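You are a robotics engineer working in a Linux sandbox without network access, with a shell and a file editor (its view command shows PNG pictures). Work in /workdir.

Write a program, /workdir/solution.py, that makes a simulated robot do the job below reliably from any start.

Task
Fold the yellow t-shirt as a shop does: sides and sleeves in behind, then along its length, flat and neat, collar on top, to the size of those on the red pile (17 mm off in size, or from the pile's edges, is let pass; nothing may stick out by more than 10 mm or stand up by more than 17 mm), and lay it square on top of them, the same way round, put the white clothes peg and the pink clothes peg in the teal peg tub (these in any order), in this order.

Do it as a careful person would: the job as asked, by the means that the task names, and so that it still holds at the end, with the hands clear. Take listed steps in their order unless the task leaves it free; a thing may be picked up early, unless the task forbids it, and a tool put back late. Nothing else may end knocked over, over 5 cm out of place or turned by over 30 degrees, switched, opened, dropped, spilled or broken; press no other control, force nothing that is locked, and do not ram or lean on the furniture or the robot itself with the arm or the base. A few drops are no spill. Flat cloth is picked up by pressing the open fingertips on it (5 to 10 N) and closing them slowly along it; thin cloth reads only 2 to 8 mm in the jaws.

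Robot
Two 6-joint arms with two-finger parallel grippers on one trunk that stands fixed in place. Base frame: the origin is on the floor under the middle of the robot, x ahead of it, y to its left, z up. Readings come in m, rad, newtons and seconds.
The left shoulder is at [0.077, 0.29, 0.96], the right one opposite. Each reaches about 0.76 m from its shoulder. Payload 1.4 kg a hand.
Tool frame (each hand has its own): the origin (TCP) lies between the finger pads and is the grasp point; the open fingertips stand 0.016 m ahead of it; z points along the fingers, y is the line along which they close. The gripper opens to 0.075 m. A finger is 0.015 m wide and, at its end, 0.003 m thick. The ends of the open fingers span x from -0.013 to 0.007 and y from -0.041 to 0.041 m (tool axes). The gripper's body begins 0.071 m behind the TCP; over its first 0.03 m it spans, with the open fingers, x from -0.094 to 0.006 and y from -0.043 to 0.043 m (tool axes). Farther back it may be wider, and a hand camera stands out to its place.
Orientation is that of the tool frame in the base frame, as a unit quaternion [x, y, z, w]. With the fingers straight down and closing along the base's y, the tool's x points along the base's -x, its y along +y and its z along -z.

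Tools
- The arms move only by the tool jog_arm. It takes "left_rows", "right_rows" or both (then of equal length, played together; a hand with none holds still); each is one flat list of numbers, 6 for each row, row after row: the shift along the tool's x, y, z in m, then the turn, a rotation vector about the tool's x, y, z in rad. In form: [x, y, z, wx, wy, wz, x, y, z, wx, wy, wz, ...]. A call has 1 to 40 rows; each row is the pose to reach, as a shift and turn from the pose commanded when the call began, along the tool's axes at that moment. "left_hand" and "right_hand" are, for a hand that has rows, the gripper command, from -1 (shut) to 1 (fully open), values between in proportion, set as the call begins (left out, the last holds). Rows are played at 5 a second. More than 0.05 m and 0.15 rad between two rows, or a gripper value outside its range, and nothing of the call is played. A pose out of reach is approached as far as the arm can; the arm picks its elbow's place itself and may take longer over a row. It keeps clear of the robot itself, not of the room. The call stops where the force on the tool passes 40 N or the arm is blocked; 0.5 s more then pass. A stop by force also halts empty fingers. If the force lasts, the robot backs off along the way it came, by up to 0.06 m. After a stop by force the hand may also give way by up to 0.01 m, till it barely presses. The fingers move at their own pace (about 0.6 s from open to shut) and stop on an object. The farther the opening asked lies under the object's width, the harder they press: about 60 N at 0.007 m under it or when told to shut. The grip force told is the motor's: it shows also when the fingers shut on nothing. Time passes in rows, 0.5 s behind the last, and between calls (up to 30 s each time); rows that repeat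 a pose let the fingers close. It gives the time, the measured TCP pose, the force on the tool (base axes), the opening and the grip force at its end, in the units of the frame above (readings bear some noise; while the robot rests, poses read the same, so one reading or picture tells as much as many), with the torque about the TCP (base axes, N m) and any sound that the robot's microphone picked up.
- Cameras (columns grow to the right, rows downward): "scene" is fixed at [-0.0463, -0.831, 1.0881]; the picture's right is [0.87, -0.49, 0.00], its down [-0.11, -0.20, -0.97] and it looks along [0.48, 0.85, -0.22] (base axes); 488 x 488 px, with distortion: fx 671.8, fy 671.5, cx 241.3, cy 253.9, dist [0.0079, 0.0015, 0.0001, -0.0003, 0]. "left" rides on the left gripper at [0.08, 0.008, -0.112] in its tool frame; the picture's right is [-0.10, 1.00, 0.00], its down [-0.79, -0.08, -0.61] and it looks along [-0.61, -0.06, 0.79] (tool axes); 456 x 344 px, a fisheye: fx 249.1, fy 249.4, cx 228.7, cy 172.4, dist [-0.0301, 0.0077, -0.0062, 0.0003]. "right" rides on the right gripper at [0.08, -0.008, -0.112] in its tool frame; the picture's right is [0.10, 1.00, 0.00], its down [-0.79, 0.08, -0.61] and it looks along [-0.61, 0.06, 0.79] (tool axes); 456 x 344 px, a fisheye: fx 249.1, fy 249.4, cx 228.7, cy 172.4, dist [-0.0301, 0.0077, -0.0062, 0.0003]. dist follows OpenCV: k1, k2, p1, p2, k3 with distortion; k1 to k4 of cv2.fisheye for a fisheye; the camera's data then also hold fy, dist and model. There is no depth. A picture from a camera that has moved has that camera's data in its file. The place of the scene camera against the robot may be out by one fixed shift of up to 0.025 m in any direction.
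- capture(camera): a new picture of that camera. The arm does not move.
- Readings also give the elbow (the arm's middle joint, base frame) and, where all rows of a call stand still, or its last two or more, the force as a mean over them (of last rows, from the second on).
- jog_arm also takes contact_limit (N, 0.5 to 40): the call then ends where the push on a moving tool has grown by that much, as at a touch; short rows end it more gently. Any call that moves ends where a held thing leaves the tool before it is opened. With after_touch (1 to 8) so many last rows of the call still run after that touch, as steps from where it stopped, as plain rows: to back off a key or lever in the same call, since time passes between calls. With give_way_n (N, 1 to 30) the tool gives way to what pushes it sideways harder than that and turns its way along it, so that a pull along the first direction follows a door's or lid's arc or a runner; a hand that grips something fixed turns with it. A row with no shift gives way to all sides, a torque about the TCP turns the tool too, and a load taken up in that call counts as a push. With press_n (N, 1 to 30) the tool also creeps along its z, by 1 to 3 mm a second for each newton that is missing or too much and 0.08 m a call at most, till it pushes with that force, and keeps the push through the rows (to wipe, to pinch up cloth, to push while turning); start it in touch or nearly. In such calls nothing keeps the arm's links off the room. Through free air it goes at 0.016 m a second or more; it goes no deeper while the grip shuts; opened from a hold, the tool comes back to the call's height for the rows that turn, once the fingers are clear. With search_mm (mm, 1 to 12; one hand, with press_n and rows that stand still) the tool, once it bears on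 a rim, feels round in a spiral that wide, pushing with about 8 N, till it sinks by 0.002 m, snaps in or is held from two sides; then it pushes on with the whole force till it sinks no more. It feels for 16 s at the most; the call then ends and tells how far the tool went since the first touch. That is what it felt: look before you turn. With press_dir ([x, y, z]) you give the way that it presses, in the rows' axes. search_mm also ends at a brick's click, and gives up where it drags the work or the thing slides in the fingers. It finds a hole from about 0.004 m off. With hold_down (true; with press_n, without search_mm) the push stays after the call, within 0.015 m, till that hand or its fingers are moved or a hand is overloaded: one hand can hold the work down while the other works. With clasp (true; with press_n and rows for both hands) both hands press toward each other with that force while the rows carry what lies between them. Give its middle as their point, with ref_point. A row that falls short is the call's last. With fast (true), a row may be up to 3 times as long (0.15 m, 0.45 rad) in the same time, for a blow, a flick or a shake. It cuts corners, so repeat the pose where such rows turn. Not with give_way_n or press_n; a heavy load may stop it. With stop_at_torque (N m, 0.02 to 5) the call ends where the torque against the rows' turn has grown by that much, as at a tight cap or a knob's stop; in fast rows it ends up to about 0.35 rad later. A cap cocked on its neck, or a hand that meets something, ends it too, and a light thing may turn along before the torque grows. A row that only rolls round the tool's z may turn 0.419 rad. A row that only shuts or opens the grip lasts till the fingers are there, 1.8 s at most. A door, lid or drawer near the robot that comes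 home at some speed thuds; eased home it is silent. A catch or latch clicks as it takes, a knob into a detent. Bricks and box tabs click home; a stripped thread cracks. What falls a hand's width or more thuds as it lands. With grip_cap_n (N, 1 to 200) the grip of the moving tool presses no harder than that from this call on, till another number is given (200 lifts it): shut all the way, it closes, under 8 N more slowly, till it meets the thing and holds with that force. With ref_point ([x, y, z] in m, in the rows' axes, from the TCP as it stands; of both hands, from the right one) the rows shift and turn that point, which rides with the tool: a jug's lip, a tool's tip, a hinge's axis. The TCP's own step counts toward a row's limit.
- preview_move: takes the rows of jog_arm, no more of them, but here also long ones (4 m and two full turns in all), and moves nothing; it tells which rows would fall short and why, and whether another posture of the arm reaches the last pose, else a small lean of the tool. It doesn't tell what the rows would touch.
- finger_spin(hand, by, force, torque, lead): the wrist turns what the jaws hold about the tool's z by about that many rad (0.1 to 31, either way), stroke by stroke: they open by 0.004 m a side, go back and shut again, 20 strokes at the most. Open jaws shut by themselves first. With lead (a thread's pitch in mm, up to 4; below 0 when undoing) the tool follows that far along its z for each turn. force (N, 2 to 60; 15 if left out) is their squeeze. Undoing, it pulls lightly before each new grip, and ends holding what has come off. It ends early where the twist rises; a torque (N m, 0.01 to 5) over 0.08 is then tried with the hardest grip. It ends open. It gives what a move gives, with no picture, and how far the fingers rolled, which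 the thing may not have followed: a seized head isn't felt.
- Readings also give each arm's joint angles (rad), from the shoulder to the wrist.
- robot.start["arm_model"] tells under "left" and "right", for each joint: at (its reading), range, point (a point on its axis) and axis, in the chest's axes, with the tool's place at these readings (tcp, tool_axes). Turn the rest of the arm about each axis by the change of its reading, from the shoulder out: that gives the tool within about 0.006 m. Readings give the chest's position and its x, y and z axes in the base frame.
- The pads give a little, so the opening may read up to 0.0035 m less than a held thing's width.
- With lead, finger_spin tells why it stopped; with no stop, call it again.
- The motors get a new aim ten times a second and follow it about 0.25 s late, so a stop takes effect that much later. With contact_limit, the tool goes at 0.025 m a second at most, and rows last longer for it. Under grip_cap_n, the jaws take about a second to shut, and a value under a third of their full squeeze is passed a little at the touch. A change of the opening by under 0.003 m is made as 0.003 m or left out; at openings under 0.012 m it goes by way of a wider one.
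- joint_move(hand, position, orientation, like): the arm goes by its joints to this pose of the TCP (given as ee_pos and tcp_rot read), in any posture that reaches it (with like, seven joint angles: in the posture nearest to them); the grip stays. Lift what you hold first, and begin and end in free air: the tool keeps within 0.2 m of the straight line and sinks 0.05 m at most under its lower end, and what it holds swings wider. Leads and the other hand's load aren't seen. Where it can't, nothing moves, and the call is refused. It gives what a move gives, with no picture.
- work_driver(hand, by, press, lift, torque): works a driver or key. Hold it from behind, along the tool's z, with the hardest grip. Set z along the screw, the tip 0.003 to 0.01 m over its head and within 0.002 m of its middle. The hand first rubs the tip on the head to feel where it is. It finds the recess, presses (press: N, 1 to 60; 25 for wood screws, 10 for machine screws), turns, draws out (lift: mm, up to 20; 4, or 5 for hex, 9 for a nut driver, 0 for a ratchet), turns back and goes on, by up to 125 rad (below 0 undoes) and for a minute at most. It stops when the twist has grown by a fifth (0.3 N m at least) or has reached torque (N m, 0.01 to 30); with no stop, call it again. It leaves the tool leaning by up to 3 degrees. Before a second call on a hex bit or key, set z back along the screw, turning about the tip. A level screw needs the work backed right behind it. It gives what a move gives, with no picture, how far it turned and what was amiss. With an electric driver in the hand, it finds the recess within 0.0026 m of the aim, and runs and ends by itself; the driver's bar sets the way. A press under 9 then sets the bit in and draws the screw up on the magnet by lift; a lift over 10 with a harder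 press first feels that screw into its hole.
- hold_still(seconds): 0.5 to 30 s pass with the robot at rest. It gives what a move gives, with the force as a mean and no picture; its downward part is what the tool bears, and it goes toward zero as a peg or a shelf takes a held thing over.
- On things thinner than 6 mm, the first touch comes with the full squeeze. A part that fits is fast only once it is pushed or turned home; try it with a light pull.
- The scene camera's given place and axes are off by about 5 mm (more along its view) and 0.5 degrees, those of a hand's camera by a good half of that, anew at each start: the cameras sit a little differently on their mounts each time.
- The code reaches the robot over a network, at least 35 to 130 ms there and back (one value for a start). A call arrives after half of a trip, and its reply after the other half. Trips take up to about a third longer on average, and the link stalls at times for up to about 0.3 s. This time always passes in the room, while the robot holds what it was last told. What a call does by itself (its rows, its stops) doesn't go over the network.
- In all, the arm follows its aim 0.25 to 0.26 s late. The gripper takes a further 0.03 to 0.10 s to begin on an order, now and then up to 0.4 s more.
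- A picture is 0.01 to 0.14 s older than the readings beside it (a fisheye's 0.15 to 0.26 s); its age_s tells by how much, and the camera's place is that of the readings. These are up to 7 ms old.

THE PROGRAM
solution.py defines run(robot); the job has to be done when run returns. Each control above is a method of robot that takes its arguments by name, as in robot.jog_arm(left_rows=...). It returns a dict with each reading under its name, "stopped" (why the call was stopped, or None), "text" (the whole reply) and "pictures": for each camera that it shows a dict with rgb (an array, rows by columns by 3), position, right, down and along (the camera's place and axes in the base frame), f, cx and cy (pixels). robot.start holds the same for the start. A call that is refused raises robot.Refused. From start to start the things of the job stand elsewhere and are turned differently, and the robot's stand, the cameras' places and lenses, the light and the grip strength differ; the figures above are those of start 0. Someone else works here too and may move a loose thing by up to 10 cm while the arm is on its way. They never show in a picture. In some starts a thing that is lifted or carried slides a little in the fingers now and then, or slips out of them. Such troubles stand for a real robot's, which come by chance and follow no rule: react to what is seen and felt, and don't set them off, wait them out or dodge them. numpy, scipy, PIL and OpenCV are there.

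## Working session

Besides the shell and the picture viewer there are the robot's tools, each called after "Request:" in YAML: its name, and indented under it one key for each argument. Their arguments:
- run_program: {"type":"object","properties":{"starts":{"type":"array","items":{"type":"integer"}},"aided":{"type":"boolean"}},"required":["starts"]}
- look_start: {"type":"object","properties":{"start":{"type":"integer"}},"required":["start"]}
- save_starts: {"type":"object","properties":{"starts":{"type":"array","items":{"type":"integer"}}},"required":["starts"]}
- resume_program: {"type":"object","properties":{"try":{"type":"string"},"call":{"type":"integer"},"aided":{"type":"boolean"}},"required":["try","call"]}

Start 0 reads:
time_s: 0.0
left_ee_pos: [0.3006, 0.1365, 0.974]
left_tcp_rot: [0.003, 1.0, 0.005, -0.01]
left_ft_force: [-1.2, 0.1, -0.6]
left_ft_torque: [0.01, 0.01, 0.01]
left_grip_width: 0.075
left_grasp_force: 0.1
left_joint angles: [0.52, 0.234, 0.0, 1.59, 1.337, 1.569, 0.517]
left_elbow: [0.1299, 0.26, 1.2171]
right_ee_pos: [0.2757, -0.4439, 0.974]
right_tcp_rot: [0.002, 1.0, -0.001, 0.003]
right_ft_force: [-0.4, 0.5, 0.0]
right_ft_torque: [0.01, 0.02, -0.02]
right_grip_width: 0.075
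right_grasp_force: 0.0
right_joint angles: [-0.508, 0.087, 0.0, 1.758, 1.29, 1.569, -0.504]
right_elbow: [0.0979, -0.3211, 1.2231]
chest position: [0.0002, -0.0001, 0.9599]
chest axes: [[1.0, 0.0, 0.0], [0.0, 1.0, 0.0], [0.0, 0.0, 1.0]]
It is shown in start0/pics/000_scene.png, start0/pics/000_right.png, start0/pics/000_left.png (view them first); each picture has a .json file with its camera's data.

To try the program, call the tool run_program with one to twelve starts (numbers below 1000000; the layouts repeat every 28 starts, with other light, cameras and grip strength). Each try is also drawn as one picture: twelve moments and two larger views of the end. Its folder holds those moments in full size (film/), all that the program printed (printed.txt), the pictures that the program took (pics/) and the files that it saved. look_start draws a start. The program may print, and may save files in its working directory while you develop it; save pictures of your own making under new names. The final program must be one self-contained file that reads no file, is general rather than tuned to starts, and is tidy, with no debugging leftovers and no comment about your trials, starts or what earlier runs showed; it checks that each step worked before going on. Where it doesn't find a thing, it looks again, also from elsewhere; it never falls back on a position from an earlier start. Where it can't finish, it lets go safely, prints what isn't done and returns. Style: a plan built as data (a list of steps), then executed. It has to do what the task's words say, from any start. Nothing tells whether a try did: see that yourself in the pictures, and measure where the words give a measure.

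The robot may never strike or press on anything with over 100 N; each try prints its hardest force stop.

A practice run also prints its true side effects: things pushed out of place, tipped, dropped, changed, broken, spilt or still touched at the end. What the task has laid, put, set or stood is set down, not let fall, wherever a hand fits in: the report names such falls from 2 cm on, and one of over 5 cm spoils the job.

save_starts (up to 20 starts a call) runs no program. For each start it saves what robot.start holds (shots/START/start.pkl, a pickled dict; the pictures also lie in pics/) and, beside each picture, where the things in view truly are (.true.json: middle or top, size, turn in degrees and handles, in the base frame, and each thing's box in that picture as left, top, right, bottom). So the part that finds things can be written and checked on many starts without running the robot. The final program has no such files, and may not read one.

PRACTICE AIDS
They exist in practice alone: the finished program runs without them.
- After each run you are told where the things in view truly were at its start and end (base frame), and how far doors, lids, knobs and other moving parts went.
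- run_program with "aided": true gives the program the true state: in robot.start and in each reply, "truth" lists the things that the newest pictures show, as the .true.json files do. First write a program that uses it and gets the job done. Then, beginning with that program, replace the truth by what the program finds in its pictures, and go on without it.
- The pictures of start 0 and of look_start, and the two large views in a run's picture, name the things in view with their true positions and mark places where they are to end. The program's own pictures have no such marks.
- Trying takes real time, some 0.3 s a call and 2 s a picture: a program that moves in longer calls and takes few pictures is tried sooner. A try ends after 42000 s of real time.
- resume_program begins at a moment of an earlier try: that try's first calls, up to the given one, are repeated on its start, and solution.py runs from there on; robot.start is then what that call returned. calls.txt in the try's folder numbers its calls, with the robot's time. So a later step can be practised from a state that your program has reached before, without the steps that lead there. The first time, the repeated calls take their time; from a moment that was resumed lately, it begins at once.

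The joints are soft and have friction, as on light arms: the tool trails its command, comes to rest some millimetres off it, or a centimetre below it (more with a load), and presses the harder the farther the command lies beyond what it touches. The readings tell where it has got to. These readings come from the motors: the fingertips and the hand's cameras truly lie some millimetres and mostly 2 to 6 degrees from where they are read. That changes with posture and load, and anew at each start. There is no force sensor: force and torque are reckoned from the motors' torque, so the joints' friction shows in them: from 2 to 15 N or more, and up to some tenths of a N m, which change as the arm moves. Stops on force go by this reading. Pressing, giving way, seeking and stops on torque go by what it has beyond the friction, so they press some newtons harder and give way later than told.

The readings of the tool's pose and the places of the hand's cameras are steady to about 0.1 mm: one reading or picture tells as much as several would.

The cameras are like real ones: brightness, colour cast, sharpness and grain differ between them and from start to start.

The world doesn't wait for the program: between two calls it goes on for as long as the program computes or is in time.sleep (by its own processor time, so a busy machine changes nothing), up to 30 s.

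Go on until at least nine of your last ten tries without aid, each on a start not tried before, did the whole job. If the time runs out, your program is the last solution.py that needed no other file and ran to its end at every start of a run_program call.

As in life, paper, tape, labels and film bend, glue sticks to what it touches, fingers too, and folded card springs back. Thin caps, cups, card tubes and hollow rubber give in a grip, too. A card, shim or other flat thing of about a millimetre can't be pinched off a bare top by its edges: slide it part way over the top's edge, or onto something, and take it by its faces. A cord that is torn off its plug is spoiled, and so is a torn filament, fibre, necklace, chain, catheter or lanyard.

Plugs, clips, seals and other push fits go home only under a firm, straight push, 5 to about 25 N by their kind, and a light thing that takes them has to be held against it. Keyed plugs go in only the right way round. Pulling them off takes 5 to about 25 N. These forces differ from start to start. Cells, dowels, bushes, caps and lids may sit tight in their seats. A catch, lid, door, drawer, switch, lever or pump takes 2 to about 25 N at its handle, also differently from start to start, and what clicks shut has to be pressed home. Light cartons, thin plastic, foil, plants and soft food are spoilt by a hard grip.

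```bash
cd /workdir && ls -laR . | head -50 && cat start0/pics/*.json && nproc && free -g && python3 -c "import cv2, scipy, numpy; print(cv2.__version__, scipy.__version__, numpy.__version__)"; python3 --version; pip list 2>/dev/null
```

```text
.:
total 16
drwxr-xr-x  4 agent agent 4096 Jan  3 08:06 .
drwxr-xr-x 22 root  root  4096 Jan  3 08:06 ..
drwxr-xr-x  2 agent agent 4096 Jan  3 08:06 pics
drwxr-xr-x  3 agent agent 4096 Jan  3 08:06 start0

./pics:
total 8
drwxr-xr-x 2 agent agent 4096 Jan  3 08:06 .
drwxr-xr-x 4 agent agent 4096 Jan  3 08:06 ..

./start0:
total 12
drwxr-xr-x 3 agent agent 4096 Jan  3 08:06 .
drwxr-xr-x 4 agent agent 4096 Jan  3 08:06 ..
drwxr-xr-x 2 agent agent 4096 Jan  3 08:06 pics

./start0/pics:
total 708
drwxr-xr-x 2 agent agent   4096 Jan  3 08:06 .
drwxr-xr-x 3 agent agent   4096 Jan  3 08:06 ..
-rw-r--r-- 1 agent agent    274 Jan  1  1970 000_left.json
-rw-r--r-- 1 agent agent 212812 Jan  1  1970 000_left.png
-rw-r--r-- 1 agent agent    277 Jan  1  1970 000_right.json
-rw-r--r-- 1 agent agent 200060 Jan  1  1970 000_right.png
-rw-r--r-- 1 agent agent    277 Jan  1  1970 000_scene.json
-rw-r--r-- 1 agent agent 287952 Jan  1  1970 000_scene.png
{"position": [0.222, 0.1432, 1.088], "right": [0.1038, 0.9946, 0.0056], "down": [0.7981, -0.0866, 0.5962], "along": [0.5935, -0.0574, -0.8028], "f": 249.1, "cx": 228.7, "cy": 172.4, "fy": 249.4, "dist": [-0.0301, 0.0077, -0.0062, 0.0003], "model": "fisheye", "age_s": 0.157}{"position": [0.1935, -0.4517, 1.0843], "right": [-0.0937, 0.9956, -0.0027], "down": [0.7828, 0.0754, 0.6177], "along": [0.6152, 0.0558, -0.7864], "f": 249.1, "cx": 228.7, "cy": 172.4, "fy": 249.4, "dist": [-0.0301, 0.0077, -0.0062, 0.0003], "model": "fisheye", "age_s": 0.223}{"position": [-0.0463, -0.831, 1.0881], "right": [0.8722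, -0.4891, 0.0], "down": [-0.1099, -0.1959, -0.9745], "along": [0.4766, 0.8499, -0.2246], "f": 671.8, "cx": 241.3, "cy": 253.9, "fy": 671.5, "dist": [0.0079, 0.0015, 0.0001, -0.0003, 0], "model": "radial", "age_s": 0.082}2
               total        used        free      shared  buff/cache   available
Mem:               3           0           3           0           0           3
Swap:              0           0           0
4.12.0 1.16.1 2.3.5
Python 3.13.15
```

View /workdir/start0/pics/000_scene.png

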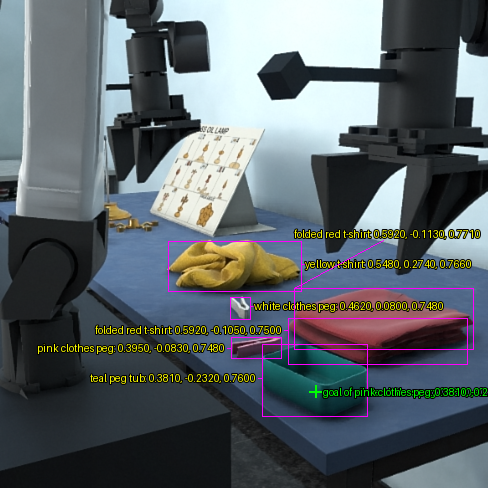

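View /workdir/start0/pics/000_right.png

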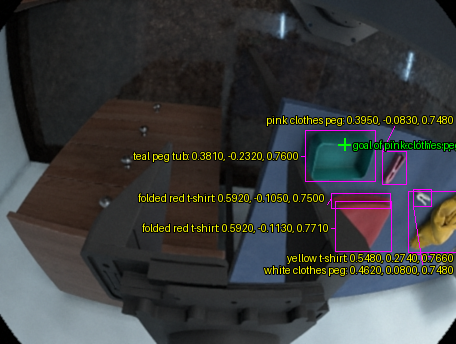

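View /workdir/start0/pics/000_left.png

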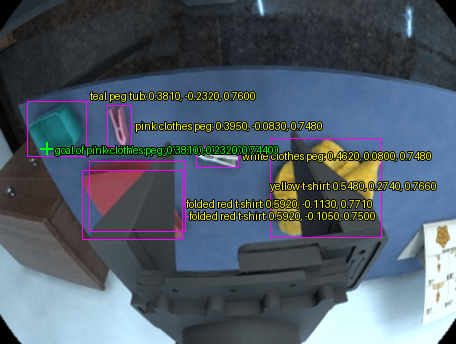

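Request:
save_starts:
  starts: [0,1,2,3,4,5,6,7,8,9,10,11,12,13]

```text
shots/0: start.pkl, pics/000_scene.true.json, pics/000_right.true.json, pics/000_left.true.json
shots/1: start.pkl, pics/000_scene.true.json, pics/000_right.true.json, pics/000_left.true.json
shots/2: start.pkl, pics/000_scene.true.json, pics/000_right.true.json, pics/000_left.true.json
shots/3: start.pkl, pics/000_scene.true.json, pics/000_right.true.json, pics/000_left.true.json
shots/4: start.pkl, pics/000_scene.true.json, pics/000_right.true.json, pics/000_left.true.json
shots/5: start.pkl, pics/000_scene.true.json, pics/000_right.true.json, pics/000_left.true.json
shots/6: start.pkl, pics/000_scene.true.json, pics/000_right.true.json, pics/000_left.true.json
shots/7: start.pkl, pics/000_scene.true.json, pics/000_right.true.json, pics/000_left.true.json
shots/8: start.pkl, pics/000_scene.true.json, pics/000_right.true.json, pics/000_left.true.json
shots/9: start.pkl, pics/000_scene.true.json, pics/000_right.true.json, pics/000_left.true.json
shots/10: start.pkl, pics/000_scene.true.json, pics/000_right.true.json, pics/000_left.true.json
shots/11: start.pkl, pics/000_scene.true.json, pics/000_right.true.json, pics/000_left.true.json
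shots/12: start.pkl, pics/000_scene.true.json, pics/000_right.true.json, pics/000_left.true.json
shots/13: start.pkl, pics/000_scene.true.json, pics/000_right.true.json, pics/000_left.true.json
```

Request:
look_start:
  start: 1

```text
time_s: 0.0
left_ee_pos: [0.3412, 0.1968, 0.9751]
left_tcp_rot: [0.002, 1.0, 0.004, -0.003]
left_ft_force: [-0.7, 0.0, -0.4]
left_ft_torque: [0.01, -0.02, 0.0]
left_grip_width: 0.0749
left_grasp_force: 0.1
left_joint angles: [0.309, 0.272, 0.0, 1.536, 1.342, 1.576, 0.307]
left_elbow: [0.1472, 0.2718, 1.2139]
right_ee_pos: [0.2824, -0.4334, 0.9732]
right_tcp_rot: [0.001, 1.0, -0.006, -0.001]
right_ft_force: [0.3, -0.2, -0.4]
right_ft_torque: [0.0, -0.02, -0.01]
right_grip_width: 0.0749
right_grasp_force: 0.1
right_joint angles: [-0.457, 0.094, 0.0, 1.754, 1.288, 1.583, -0.456]
right_elbow: [0.1, -0.3199, 1.223]
chest position: [0.0001, -0.0, 0.96]
chest axes: [[1.0, -0.0004, 0.0], [0.0004, 1.0, 0.0], [0.0, 0.0, 1.0]]
pictures: runs/002_start1/pics/000_scene.png, runs/002_start1/pics/000_right.png, runs/002_start1/pics/000_left.png
```

Request:
save_starts:
  starts: [14,15,16,17,18,19,20,21,22,23,24,25,26,27]

```text
shots/14: start.pkl, pics/000_scene.true.json, pics/000_right.true.json, pics/000_left.true.json
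shots/15: start.pkl, pics/000_scene.true.json, pics/000_right.true.json, pics/000_left.true.json
shots/16: start.pkl, pics/000_scene.true.json, pics/000_right.true.json, pics/000_left.true.json
shots/17: start.pkl, pics/000_scene.true.json, pics/000_right.true.json, pics/000_left.true.json
shots/18: start.pkl, pics/000_scene.true.json, pics/000_right.true.json, pics/000_left.true.json
shots/19: start.pkl, pics/000_scene.true.json, pics/000_right.true.json, pics/000_left.true.json
shots/20: start.pkl, pics/000_scene.true.json, pics/000_right.true.json, pics/000_left.true.json
shots/21: start.pkl, pics/000_scene.true.json, pics/000_right.true.json, pics/000_left.true.json
shots/22: start.pkl, pics/000_scene.true.json, pics/000_right.true.json, pics/000_left.true.json
shots/23: start.pkl, pics/000_scene.true.json, pics/000_right.true.json, pics/000_left.true.json
shots/24: start.pkl, pics/000_scene.true.json, pics/000_right.true.json, pics/000_left.true.json
shots/25: start.pkl, pics/000_scene.true.json, pics/000_right.true.json, pics/000_left.true.json
shots/26: start.pkl, pics/000_scene.true.json, pics/000_right.true.json, pics/000_left.true.json
shots/27: start.pkl, pics/000_scene.true.json, pics/000_right.true.json, pics/000_left.true.json
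```

```bash
cd /workdir && python3 -c "import mujoco; print(mujoco.__version__)"; mkdir -p dev && cat > dev/summ.py <<'E'
import json,glob,pickle,numpy as np
for s in range(28):
    th={}
    for c in ['scene','left','right']:
        for t in json.load(open(f'shots/{s}/pics/000_{c}.true.json'))['things']:
            t.pop('box',None)
            th[json.dumps(t)]=t
    d=pickle.load(open(f'shots/{s}/start.pkl','rb'))
    print('==',s,d['left_ee_pos'],d['right_ee_pos'],d['chest position'],d['pictures']['scene']['position'],d['pictures']['scene']['along'],d['pictures']['scene']['f'],d['pictures']['left']['f'])
    for t in sorted(th.values(),key=lambda t:t['name']):
        if 'top' in t: continue
        if 'corners' in t: print('  ',t['name'],t['centre'],t['top_z'],t['lies_open'])
        else: print('  ',t['name'],t['centre'],t['size'],t['yaw'],t['foot_top_z'])
E
python3 dev/summ.py
python3 - <<'E'
import cv2,numpy as np
for c in ['scene','left','right']:
    ims=[cv2.imread(f'/workdir/shots/{s}/pics/000_{c}.png') for s in range(28)]
    print(set(i.shape for i in ims))
    for k in range(0,28,12):
        sub=ims[k:k+12]
        while len(sub)%4: sub.append(np.zeros_like(sub[0]))
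        cv2.imwrite(f'/workdir/pics/all_{c}_{k}.png',np.vstack([np.hstack(sub[i:i+4]) for i in range(0,len(sub),4)]))
E
```

```text
3.10.0
== 0 [0.3006, 0.1365, 0.974] [0.2757, -0.4439, 0.974] [0.0002, -0.0001, 0.9599] [-0.0463 -0.831   1.0881] [ 0.4766  0.8499 -0.2246] 671.8 249.1
   folded red t-shirt [0.592, -0.113, 0.771] [0.189, 0.229, 0.021] -83.0 [0.761, 0.782]
   folded red t-shirt [0.592, -0.105, 0.75] [0.189, 0.229, 0.021] -85.0 [0.738, 0.762]
   pink clothes peg [0.395, -0.083, 0.748] [0.07, 0.021, 0.016] -3.0 [0.74, 0.756]
   teal peg tub [0.381, -0.232, 0.76] [0.11, 0.075, 0.04] -80.0 [0.74, 0.78]
   white clothes peg [0.462, 0.08, 0.748] [0.07, 0.021, 0.016] -107.0 [0.74, 0.756]
   yellow t-shirt [0.548, 0.274, 0.766] 0.813 0.24
== 1 [0.3412, 0.1968, 0.9751] [0.2824, -0.4334, 0.9732] [0.0001, -0.0, 0.96] [ 0.0671 -0.8344  1.2831] [ 0.2529  0.8589 -0.4454] 671.8 249.1
   folded red t-shirt [0.611, -0.092, 0.771] [0.189, 0.229, 0.021] -105.0 [0.761, 0.782]
   folded red t-shirt [0.609, -0.089, 0.75] [0.189, 0.229, 0.021] -108.0 [0.738, 0.762]
   pink clothes peg [0.394, -0.064, 0.748] [0.07, 0.021, 0.016] 43.0 [0.74, 0.756]
   teal peg tub [0.341, -0.218, 0.76] [0.11, 0.075, 0.04] -83.0 [0.74, 0.78]
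   white clothes peg [0.339, 0.044, 0.748] [0.07, 0.021, 0.016] 112.0 [0.74, 0.756]
   yellow t-shirt [0.54, 0.334, 0.766] 0.813 0.24
== 2 [0.2881, 0.3082, 0.9742] [0.3166, -0.3468, 0.974] [-0.0, 0.0, 0.96] [ 1.1086 -0.1401  1.1954] [-0.9005  0.2008 -0.3857] 406.9 249.1
   pink clothes peg [0.519, 0.107, 0.748] [0.07, 0.021, 0.016] -178.0 [0.74, 0.756]
   white clothes peg [0.396, 0.236, 0.748] [0.07, 0.021, 0.016] -72.0 [0.74, 0.756]
   yellow t-shirt [0.373, 0.488, 0.766] 0.813 0.24
== 3 [0.2737, 0.0118, 0.9763] [0.3093, -0.2393, 1.0076] [0.0002, 0.0002, 0.9598] [ 0.2933 -0.8492  1.1981] [ 0.0218  0.9033 -0.4284] 549.9 249.1
   folded red t-shirt [0.599, -0.29, 0.771] [0.189, 0.229, 0.021] -81.0 [0.761, 0.782]
   folded red t-shirt [0.598, -0.281, 0.75] [0.189, 0.229, 0.021] -84.0 [0.738, 0.762]
   pink clothes peg [0.379, -0.244, 0.748] [0.07, 0.021, 0.016] 145.0 [0.74, 0.756]
   teal peg tub [0.374, -0.352, 0.76] [0.11, 0.075, 0.04] -104.0 [0.74, 0.78]
   white clothes peg [0.333, -0.132, 0.748] [0.07, 0.021, 0.016] 33.0 [0.74, 0.756]
   yellow t-shirt [0.596, 0.038, 0.766] 0.813 0.24
== 4 [0.3366, 0.2019, 0.9753] [0.3143, -0.1138, 0.9754] [0.0002, -0.0, 0.9602] [-0.0944  1.0614  1.134 ] [ 0.3881 -0.9027 -0.186 ] 671.8 249.1
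   folded red t-shirt [0.607, -0.126, 0.771] [0.189, 0.229, 0.021] -90.0 [0.761, 0.782]
   folded red t-shirt [0.606, -0.123, 0.75] [0.189, 0.229, 0.021] -93.0 [0.738, 0.762]
   pink clothes peg [0.349, -0.091, 0.748] [0.07, 0.021, 0.016] -65.0 [0.74, 0.756]
   teal peg tub [0.357, -0.208, 0.76] [0.11, 0.075, 0.04] -90.0 [0.74, 0.78]
   white clothes peg [0.412, 0.062, 0.748] [0.07, 0.021, 0.016] -171.0 [0.74, 0.756]
   yellow t-shirt [0.471, 0.214, 0.766] 0.813 0.24
== 5 [0.2878, 0.3303, 0.9734] [0.3155, -0.3463, 0.9685] [0.0001, -0.0002, 0.9599] [ 1.065  -0.2032  1.2644] [-0.834   0.2859 -0.472 ] 387.6 249.1
   pink clothes peg [0.523, 0.15, 0.748] [0.07, 0.021, 0.016] 42.0 [0.74, 0.756]
   white clothes peg [0.443, 0.189, 0.748] [0.07, 0.021, 0.016] 49.0 [0.74, 0.756]
   yellow t-shirt [0.381, 0.432, 0.766] 0.813 0.24
== 6 [0.2724, 0.0322, 0.9757] [0.3325, -0.213, 0.9749] [0.0, 0.0, 0.96] [ 0.4422 -0.9254  1.1171] [-0.0799  0.9491 -0.3045] 634.3 249.1
   folded red t-shirt [0.695, -0.279, 0.771] [0.189, 0.229, 0.021] -102.0 [0.761, 0.782]
   folded red t-shirt [0.693, -0.278, 0.75] [0.189, 0.229, 0.021] -105.0 [0.738, 0.762]
   pink clothes peg [0.424, -0.228, 0.748] [0.07, 0.021, 0.016] 3.0 [0.74, 0.756]
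   teal peg tub [0.437, -0.352, 0.76] [0.11, 0.075, 0.04] -99.0 [0.74, 0.78]
   white clothes peg [0.435, -0.135, 0.748] [0.07, 0.021, 0.016] -66.0 [0.74, 0.756]
   yellow t-shirt [0.683, 0.154, 0.766] 0.813 0.24
== 7 [0.3127, 0.1177, 0.9754] [0.2994, -0.145, 0.9752] [-0.0001, 0.0001, 0.96] [ 0.3747 -0.8376  1.0762] [-0.1262  0.9567 -0.2624] 639.3 249.1
   folded red t-shirt [0.583, -0.134, 0.771] [0.189, 0.229, 0.021] -107.0 [0.761, 0.782]
   folded red t-shirt [0.582, -0.13, 0.75] [0.189, 0.229, 0.021] -109.0 [0.738, 0.762]
   pink clothes peg [0.343, -0.173, 0.748] [0.07, 0.021, 0.016] -145.0 [0.74, 0.756]
   teal peg tub [0.362, -0.295, 0.76] [0.11, 0.075, 0.04] -178.0 [0.74, 0.78]
   white clothes peg [0.316, -0.075, 0.748] [0.07, 0.021, 0.016] -134.0 [0.74, 0.756]
   yellow t-shirt [0.452, 0.19, 0.766] 0.813 0.24
== 8 [0.3207, 0.2275, 1.0] [0.2607, -0.0773, 0.9753] [0.0001, -0.0001, 0.9601] [ 0.1019 -1.0406  1.3818] [ 0.1896  0.8867 -0.4217] 671.8 249.1
   folded red t-shirt [0.567, -0.151, 0.771] [0.189, 0.229, 0.021] -90.0 [0.761, 0.782]
   folded red t-shirt [0.565, -0.149, 0.75] [0.189, 0.229, 0.021] -93.0 [0.738, 0.762]
   pink clothes peg [0.44, 0.005, 0.748] [0.07, 0.021, 0.016] -2.0 [0.74, 0.756]
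   teal peg tub [0.337, -0.217, 0.76] [0.11, 0.075, 0.04] -102.0 [0.74, 0.78]
   white clothes peg [0.318, 0.006, 0.748] [0.07, 0.021, 0.016] -90.0 [0.74, 0.756]
   yellow t-shirt [0.507, 0.295, 0.766] 0.813 0.24
== 9 [0.2705, 0.0459, 0.9756] [0.3029, -0.2512, 1.028] [0.0001, -0.0002, 0.96] [0.6486 0.5435 1.1706] [-0.4501 -0.7934 -0.4098] 620.3 249.1
   folded red t-shirt [0.614, -0.169, 0.771] [0.189, 0.229, 0.021] -86.0 [0.761, 0.782]
   folded red t-shirt [0.615, -0.164, 0.75] [0.189, 0.229, 0.021] -89.0 [0.738, 0.762]
   pink clothes peg [0.362, -0.227, 0.748] [0.07, 0.021, 0.016] 34.0 [0.74, 0.756]
   teal peg tub [0.412, -0.34, 0.76] [0.11, 0.075, 0.04] -101.0 [0.74, 0.78]
   white clothes peg [0.383, -0.105, 0.748] [0.07, 0.021, 0.016] 130.0 [0.74, 0.756]
   yellow t-shirt [0.552, 0.088, 0.766] 0.813 0.24
== 10 [0.2655, 0.0595, 0.9757] [0.3254, -0.2166, 0.9753] [0.0001, -0.0, 0.9602] [0.6657 0.6009 1.0406] [-0.5345 -0.8233 -0.1913] 574.0 249.1
   folded red t-shirt [0.52, -0.238, 0.771] [0.189, 0.229, 0.021] -77.0 [0.761, 0.782]
   folded red t-shirt [0.519, -0.229, 0.75] [0.189, 0.229, 0.021] -80.0 [0.738, 0.762]
   pink clothes peg [0.276, -0.098, 0.748] [0.07, 0.021, 0.016] -15.0 [0.74, 0.756]
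   teal peg tub [0.277, -0.319, 0.76] [0.11, 0.075, 0.04] -89.0 [0.74, 0.78]
   white clothes peg [0.404, -0.076, 0.748] [0.07, 0.021, 0.016] 179.0 [0.74, 0.756]
   yellow t-shirt [0.532, 0.137, 0.766] 0.813 0.24
== 11 [0.3075, 0.1301, 1.0076] [0.254, -0.4721, 0.9733] [0.0, 0.0002, 0.9601] [ 0.7749 -0.7652  1.1947] [-0.5663  0.7074 -0.423 ] 540.6 249.1
   folded red t-shirt [0.669, 0.063, 0.771] [0.189, 0.229, 0.021] -31.0 [0.761, 0.782]
   folded red t-shirt [0.662, 0.069, 0.75] [0.189, 0.229, 0.021] -33.0 [0.738, 0.762]
   pink clothes peg [0.514, -0.182, 0.748] [0.07, 0.021, 0.016] 21.0 [0.74, 0.756]
   white clothes peg [0.467, -0.072, 0.748] [0.07, 0.021, 0.016] -18.0 [0.74, 0.756]
   yellow t-shirt [0.405, 0.173, 0.766] 0.813 0.24
== 12 [0.2959, 0.1565, 0.9746] [0.3168, -0.1089, 0.9755] [-0.0001, 0.0001, 0.96] [0.314  0.7702 1.1429] [ 0.0744 -0.9391 -0.3356] 628.5 249.1
   folded red t-shirt [0.626, -0.048, 0.771] [0.189, 0.229, 0.021] -96.0 [0.761, 0.782]
   folded red t-shirt [0.624, -0.05, 0.75] [0.189, 0.229, 0.021] -99.0 [0.738, 0.762]
   pink clothes peg [0.365, -0.018, 0.748] [0.07, 0.021, 0.016] -23.0 [0.74, 0.756]
   teal peg tub [0.37, -0.201, 0.76] [0.11, 0.075, 0.04] -126.0 [0.74, 0.78]
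   white clothes peg [0.396, 0.067, 0.748] [0.07, 0.021, 0.016] 21.0 [0.74, 0.756]
   yellow t-shirt [0.492, 0.261, 0.766] 0.813 0.24
== 13 [0.3143, 0.1074, 0.9757] [0.2642, -0.4635, 0.9735] [0.0002, 0.0, 0.9602] [ 1.112  -0.2214  1.249 ] [-0.8523  0.141  -0.5037] 444.8 249.1
   pink clothes peg [0.536, -0.129, 0.748] [0.07, 0.021, 0.016] -173.0 [0.74, 0.756]
   white clothes peg [0.468, -0.018, 0.748] [0.07, 0.021, 0.016] -16.0 [0.74, 0.756]
   yellow t-shirt [0.449, 0.173, 0.766] 0.813 0.24
== 14 [0.3024, 0.1369, 0.9753] [0.2539, -0.4768, 1.0312] [0.0, 0.0001, 0.9599] [ 0.9227 -0.6481  1.1741] [-0.7315  0.5454 -0.4091] 484.1 249.1
   folded red t-shirt [0.628, 0.047, 0.771] [0.189, 0.229, 0.021] -14.0 [0.761, 0.782]
   folded red t-shirt [0.626, 0.043, 0.75] [0.189, 0.229, 0.021] -17.0 [0.738, 0.762]
   pink clothes peg [0.522, -0.187, 0.748] [0.07, 0.021, 0.016] 41.0 [0.74, 0.756]
   white clothes peg [0.463, -0.109, 0.748] [0.07, 0.021, 0.016] -86.0 [0.74, 0.756]
   yellow t-shirt [0.422, 0.18, 0.766] 0.813 0.24
== 15 [0.3092, 0.3803, 0.9744] [0.3151, -0.354, 0.9735] [0.0, -0.0, 0.9599] [-0.2405  0.6612  1.2586] [ 0.6965 -0.5962 -0.3993] 542.4 249.1
   folded red t-shirt [0.621, 0.283, 0.771] [0.189, 0.229, 0.021] -68.0 [0.761, 0.782]
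   folded red t-shirt [0.613, 0.288, 0.75] [0.189, 0.229, 0.021] -71.0 [0.738, 0.762]
   pink clothes peg [0.527, 0.086, 0.748] [0.07, 0.021, 0.016] 32.0 [0.74, 0.756]
   white clothes peg [0.438, 0.174, 0.748] [0.07, 0.021, 0.016] 68.0 [0.74, 0.756]
   yellow t-shirt [0.419, 0.421, 0.766] 0.813 0.24
== 16 [0.2965, 0.1518, 0.9754] [0.2828, -0.439, 0.9741] [-0.0001, 0.0, 0.9601] [ 1.137  -0.1429  1.0457] [-0.9709  0.094  -0.2203] 433.4 249.1
   pink clothes peg [0.491, -0.089, 0.748] [0.07, 0.021, 0.016] 30.0 [0.74, 0.756]
   white clothes peg [0.463, 0.005, 0.748] [0.07, 0.021, 0.016] -65.0 [0.74, 0.756]
   yellow t-shirt [0.414, 0.307, 0.766] 0.813 0.24
== 17 [0.3084, 0.1252, 0.975] [0.2571, -0.4714, 0.9728] [0.0, 0.0001, 0.9599] [ 0.7296 -0.7676  1.2335] [-0.5057  0.7289 -0.4615] 528.5 249.1
   folded red t-shirt [0.666, 0.056, 0.771] [0.189, 0.229, 0.021] -21.0 [0.761, 0.782]
   folded red t-shirt [0.663, 0.055, 0.75] [0.189, 0.229, 0.021] -24.0 [0.738, 0.762]
   pink clothes peg [0.5, -0.202, 0.748] [0.07, 0.021, 0.016] -152.0 [0.74, 0.756]
   white clothes peg [0.378, -0.042, 0.748] [0.07, 0.021, 0.016] -168.0 [0.74, 0.756]
   yellow t-shirt [0.428, 0.175, 0.766] 0.813 0.24
== 18 [0.2971, 0.4416, 1.0276] [0.272, 0.0232, 0.9762] [-0.0, -0.0, 0.9601] [ 1.3067 -0.2829  1.3326] [-0.8106  0.4284 -0.3992] 671.8 249.1
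   folded red t-shirt [0.627, 0.361, 0.771] [0.189, 0.229, 0.021] -31.0 [0.761, 0.782]
   folded red t-shirt [0.62, 0.367, 0.75] [0.189, 0.229, 0.021] -34.0 [0.738, 0.762]
   pink clothes peg [0.45, 0.173, 0.748] [0.07, 0.021, 0.016] 13.0 [0.74, 0.756]
   teal peg tub [0.581, 0.101, 0.76] [0.11, 0.075, 0.04] -46.0 [0.74, 0.78]
   white clothes peg [0.392, 0.259, 0.748] [0.07, 0.021, 0.016] 38.0 [0.74, 0.756]
   yellow t-shirt [0.338, 0.479, 0.766] 0.813 0.24
== 19 [0.2618, 0.0825, 0.9998] [0.2533, -0.4743, 0.9728] [-0.0, -0.0001, 0.96] [0.3701 0.6797 1.0757] [ 0.0559 -0.9748 -0.2161] 618.2 249.1
   pink clothes peg [0.413, -0.115, 0.748] [0.07, 0.021, 0.016] -11.0 [0.74, 0.756]
   teal peg tub [0.391, -0.316, 0.76] [0.11, 0.075, 0.04] -99.0 [0.74, 0.78]
   white clothes peg [0.449, -0.034, 0.748] [0.07, 0.021, 0.016] -68.0 [0.74, 0.756]
   yellow t-shirt [0.507, 0.124, 0.766] 0.813 0.24
== 20 [0.2638, 0.0673, 0.9756] [0.2917, -0.1609, 1.0284] [0.0, 0.0002, 0.9599] [ 0.6761 -0.725   1.174 ] [-0.4362  0.8198 -0.3709] 592.3 249.1
   folded red t-shirt [0.58, -0.114, 0.771] [0.189, 0.229, 0.021] -61.0 [0.761, 0.782]
   folded red t-shirt [0.576, -0.116, 0.75] [0.189, 0.229, 0.021] -64.0 [0.738, 0.762]
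   pink clothes peg [0.372, -0.088, 0.748] [0.07, 0.021, 0.016] -104.0 [0.74, 0.756]
   teal peg tub [0.327, -0.292, 0.76] [0.11, 0.075, 0.04] 103.0 [0.74, 0.78]
   white clothes peg [0.283, -0.176, 0.748] [0.07, 0.021, 0.016] 86.0 [0.74, 0.756]
   yellow t-shirt [0.534, 0.133, 0.766] 0.813 0.24
== 21 [0.2654, 0.0696, 0.9753] [0.2856, -0.1714, 1.0223] [0.0001, 0.0, 0.9598] [ 0.8459 -0.572   1.2182] [-0.6395  0.642  -0.4229] 511.5 249.1
   folded red t-shirt [0.566, -0.133, 0.771] [0.189, 0.229, 0.021] -61.0 [0.761, 0.782]
   folded red t-shirt [0.563, -0.135, 0.75] [0.189, 0.229, 0.021] -63.0 [0.738, 0.762]
   pink clothes peg [0.339, -0.209, 0.748] [0.07, 0.021, 0.016] 16.0 [0.74, 0.756]
   teal peg tub [0.35, -0.314, 0.76] [0.11, 0.075, 0.04] -94.0 [0.74, 0.78]
   white clothes peg [0.365, -0.126, 0.748] [0.07, 0.021, 0.016] -116.0 [0.74, 0.756]
   yellow t-shirt [0.456, 0.114, 0.766] 0.813 0.24
== 22 [0.3311, 0.2687, 0.9747] [0.2928, -0.4132, 0.9728] [-0.0001, -0.0, 0.96] [ 0.2893 -0.8995  1.1319] [ 0.0135  0.9606 -0.2775] 671.8 249.1
   pink clothes peg [0.491, 0.056, 0.748] [0.07, 0.021, 0.016] 32.0 [0.74, 0.756]
   teal peg tub [0.386, -0.145, 0.76] [0.11, 0.075, 0.04] -107.0 [0.74, 0.78]
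   white clothes peg [0.379, 0.014, 0.748] [0.07, 0.021, 0.016] 8.0 [0.74, 0.756]
   yellow t-shirt [0.589, 0.332, 0.766] 0.813 0.24
== 23 [0.2728, 0.0226, 0.9764] [0.3517, -0.275, 0.975] [-0.0001, 0.0, 0.9599] [0.6574 0.5619 1.0792] [-0.4351 -0.8674 -0.2414] 638.3 249.1
   folded red t-shirt [0.618, -0.213, 0.771] [0.189, 0.229, 0.021] -82.0 [0.761, 0.782]
   folded red t-shirt [0.618, -0.204, 0.75] [0.189, 0.229, 0.021] -84.0 [0.738, 0.762]
   pink clothes peg [0.342, -0.341, 0.748] [0.07, 0.021, 0.016] -23.0 [0.74, 0.756]
   teal peg tub [0.46, -0.412, 0.76] [0.11, 0.075, 0.04] -92.0 [0.74, 0.78]
   white clothes peg [0.392, -0.195, 0.748] [0.07, 0.021, 0.016] -123.0 [0.74, 0.756]
   yellow t-shirt [0.576, 0.036, 0.766] 0.813 0.24
== 24 [0.3184, 0.0947, 0.976] [0.3427, -0.1983, 0.9752] [0.0, -0.0, 0.9601] [0.8972 0.3784 1.2176] [-0.6802 -0.5551 -0.4788] 622.5 249.1
   folded red t-shirt [0.678, -0.182, 0.771] [0.189, 0.229, 0.021] -100.0 [0.761, 0.782]
   folded red t-shirt [0.676, -0.183, 0.75] [0.189, 0.229, 0.021] -103.0 [0.738, 0.762]
   pink clothes peg [0.418, -0.145, 0.748] [0.07, 0.021, 0.016] 150.0 [0.74, 0.756]
   teal peg tub [0.454, -0.288, 0.76] [0.11, 0.075, 0.04] -66.0 [0.74, 0.78]
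   white clothes peg [0.494, -0.101, 0.748] [0.07, 0.021, 0.016] -68.0 [0.74, 0.756]
   yellow t-shirt [0.603, 0.07, 0.766] 0.813 0.24
== 25 [0.2771, 0.1876, 1.0106] [0.2655, -0.0665, 0.9751] [-0.0001, -0.0001, 0.9599] [ 0.7058 -0.6189  1.2475] [-0.481   0.7492 -0.4553] 513.4 249.1
   folded red t-shirt [0.592, -0.079, 0.771] [0.189, 0.229, 0.021] -84.0 [0.761, 0.782]
   folded red t-shirt [0.593, -0.072, 0.75] [0.189, 0.229, 0.021] -87.0 [0.738, 0.762]
   pink clothes peg [0.355, -0.1, 0.748] [0.07, 0.021, 0.016] 172.0 [0.74, 0.756]
   teal peg tub [0.387, -0.203, 0.76] [0.11, 0.075, 0.04] -97.0 [0.74, 0.78]
   white clothes peg [0.323, 0.061, 0.748] [0.07, 0.021, 0.016] 61.0 [0.74, 0.756]
   yellow t-shirt [0.54, 0.303, 0.766] 0.813 0.24
== 26 [0.2679, 0.0563, 0.9999] [0.3659, -0.2183, 0.9749] [-0.0001, 0.0001, 0.96] [0.4158 1.0009 1.1065] [-0.0355 -0.9847 -0.1707] 671.8 249.1
   folded red t-shirt [0.644, -0.289, 0.771] [0.189, 0.229, 0.021] -78.0 [0.761, 0.782]
   folded red t-shirt [0.644, -0.28, 0.75] [0.189, 0.229, 0.021] -81.0 [0.738, 0.762]
   pink clothes peg [0.438, -0.194, 0.748] [0.07, 0.021, 0.016] -164.0 [0.74, 0.756]
   teal peg tub [0.43, -0.31, 0.76] [0.11, 0.075, 0.04] -90.0 [0.74, 0.78]
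   white clothes peg [0.368, -0.093, 0.748] [0.07, 0.021, 0.016] 87.0 [0.74, 0.756]
   yellow t-shirt [0.621, 0.062, 0.766] 0.813 0.24
== 27 [0.2689, 0.0487, 0.9756] [0.3275, -0.3155, 0.9749] [0.0001, -0.0001, 0.9599] [0.812  0.4884 1.074 ] [-0.6524 -0.7107 -0.2632] 574.0 249.1
   folded red t-shirt [0.577, -0.311, 0.771] [0.189, 0.229, 0.021] -59.0 [0.761, 0.782]
   folded red t-shirt [0.573, -0.312, 0.75] [0.189, 0.229, 0.021] -62.0 [0.738, 0.762]
   pink clothes peg [0.337, -0.264, 0.748] [0.07, 0.021, 0.016] -7.0 [0.74, 0.756]
   teal peg tub [0.343, -0.402, 0.76] [0.11, 0.075, 0.04] -68.0 [0.74, 0.78]
   white clothes peg [0.368, -0.167, 0.748] [0.07, 0.021, 0.016] 38.0 [0.74, 0.756]
   yellow t-shirt [0.592, 0.094, 0.766] 0.813 0.24
{(488, 488, 3)}
{(344, 456, 3)}
{(344, 456, 3)}
```

View /workdir/pics/all_scene_0.png

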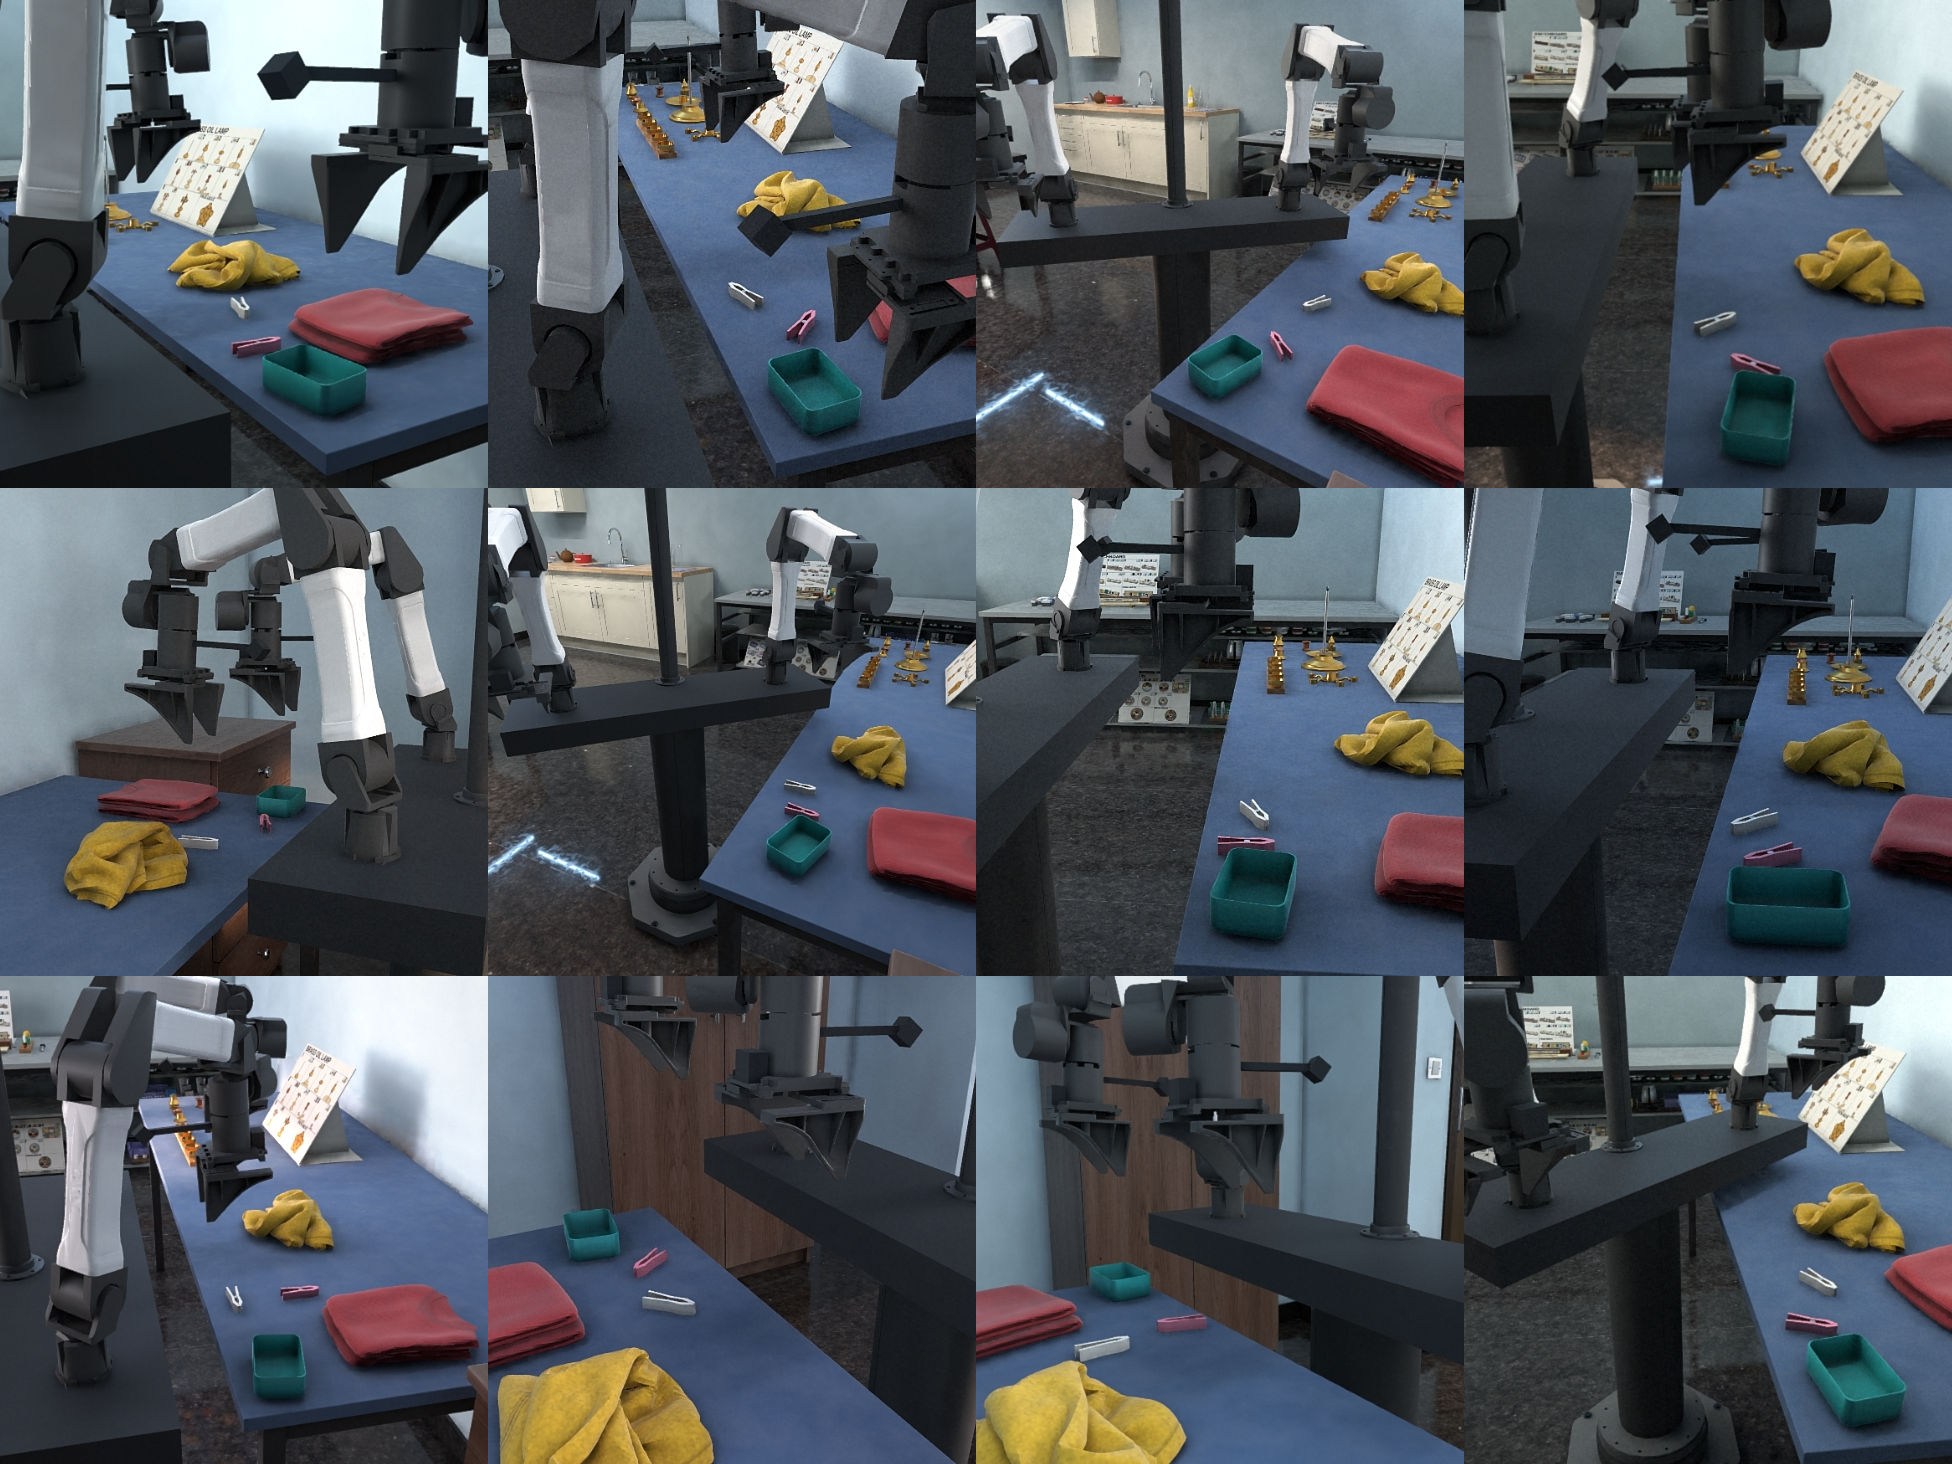

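View /workdir/pics/all_left_0.png

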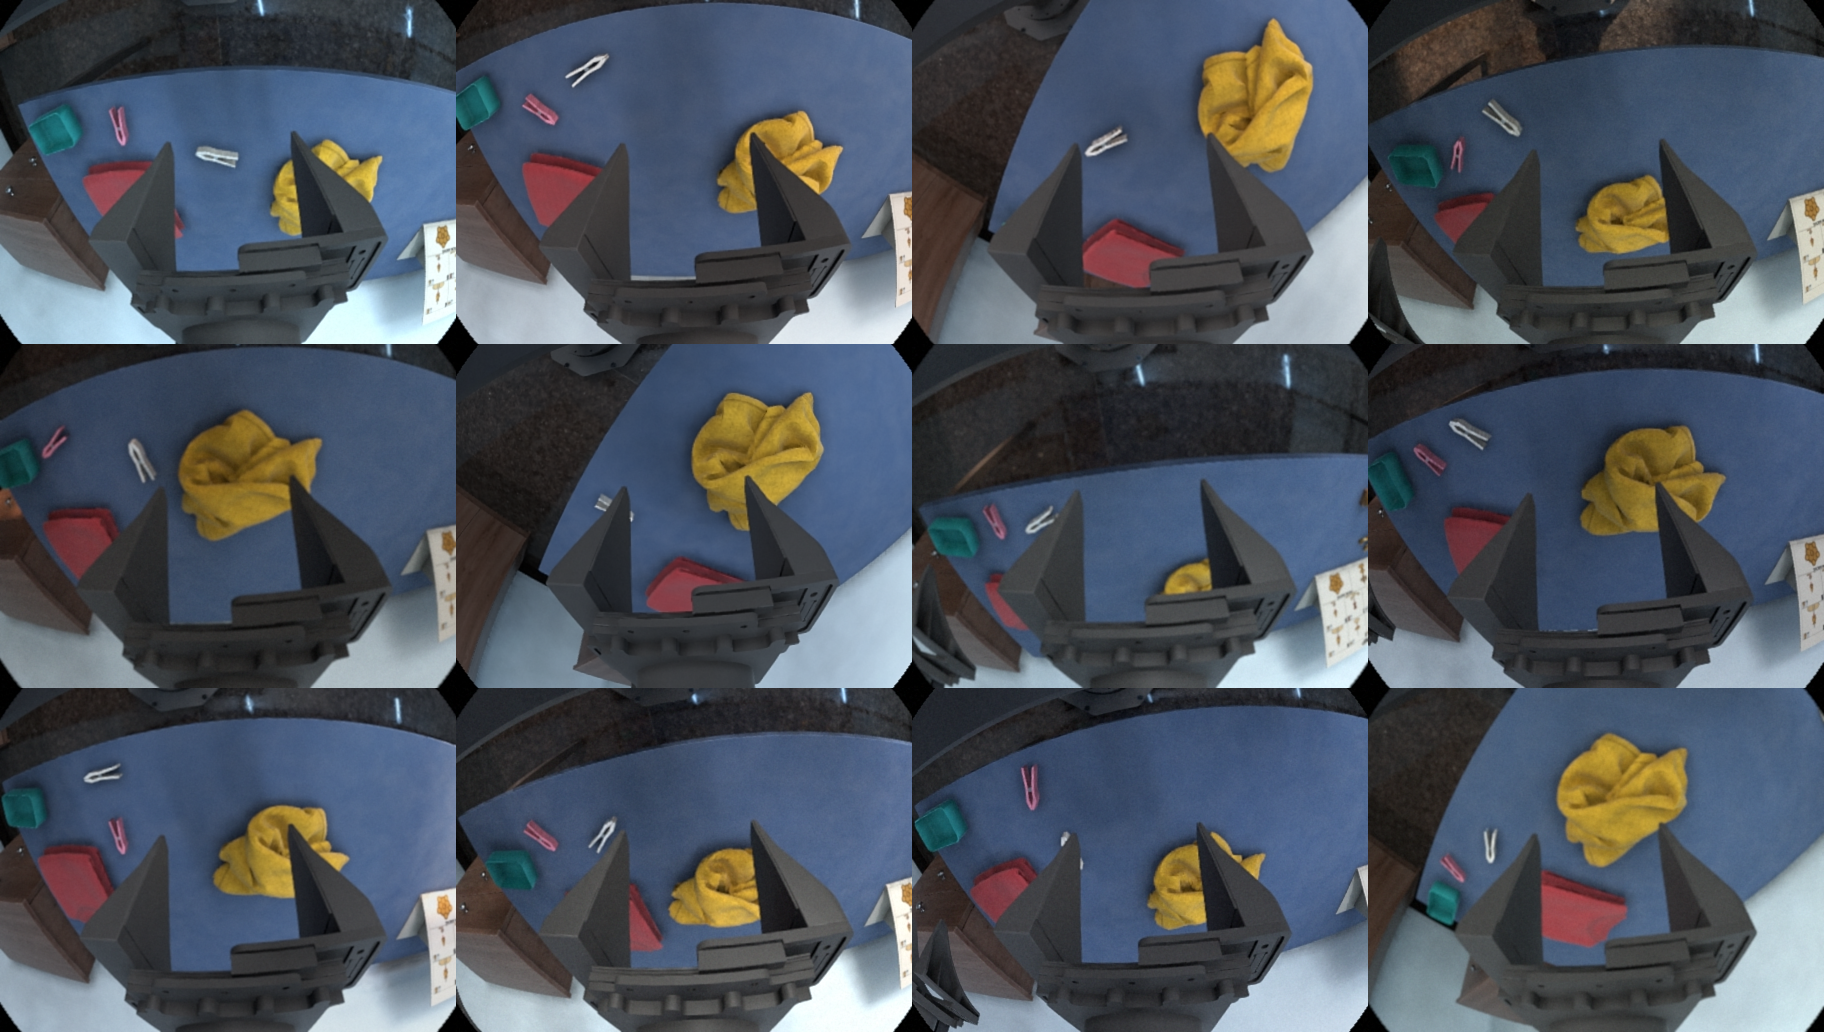

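```bash
cd /workdir
cat > solution.py <<'E'
import time, pickle, numpy as np
from scipy.spatial.transform import Rotation as Rot
def run(robot):
    log=[]
    st={'r':robot.start}
    def go(hand,p,R,grip=None,step=0.04,**kw):
        r=st['r']
        p0=np.array(r[hand+'_ee_pos']);R0=Rot.from_quat(r[hand+'_tcp_rot'])
        d=R0.inv().apply(np.array(p)-p0); w=(R0.inv()*R).as_rotvec()
        n=int(max(1,np.ceil(np.linalg.norm(d)/step),np.ceil(np.linalg.norm(w)/0.13)))
        rows=[float(x) for i in range(1,n+1) for x in np.r_[d,w]*i/n]
        a={hand+'_rows':rows}
        if grip is not None: a[hand+'_hand']=grip
        t=time.time(); r=robot.jog_arm(**a,**kw); st['r']=r; log.append(r)
        print('go',hand,np.round(p,3),n,'real',round(time.time()-t,2),'t',r['time_s'],r[hand+'_ee_pos'],r[hand+'_ft_force'],r[hand+'_grip_width'],r['stopped'],list(r.get('pictures',{})))
        return r
    def cap(c):
        t=time.time(); r=robot.capture(camera=c); log.append(r); print('cap',c,round(time.time()-t,2),list(r.keys())); return r
    D=Rot.from_quat([0,1,0,0])
    def T(yaw,tilt): return Rot.from_euler('z',yaw,degrees=True)*Rot.from_euler('y',-tilt,degrees=True)*D
    print(dir(robot))
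    r=go('left',[0.42,0.27,1.15],T(0,0)); print(r['text'])
    r=cap('left'); print(r['text'])
    print(robot.preview_move(left_rows=[-0.3,0,0,0,0,0]))
    go('left',[0.52,0.27,0.95],T(0,0)); cap('left')
    go('left',[0.55,0.27,0.85],T(0,10))
    r=go('left',[0.55,0.27,0.775],T(0,10),step=0.02)
    r=go('left',r['left_ee_pos'],T(0,10),grip=-1); print(r['text'])
    cap('left')
    go('left',[0.5,0.27,1.25],T(0,40))
    cap('scene')
    r=cap('left');print(r.get('truth'))
    pickle.dump(log,open('log.pkl','wb'))
E
```

```text
(no output)
```

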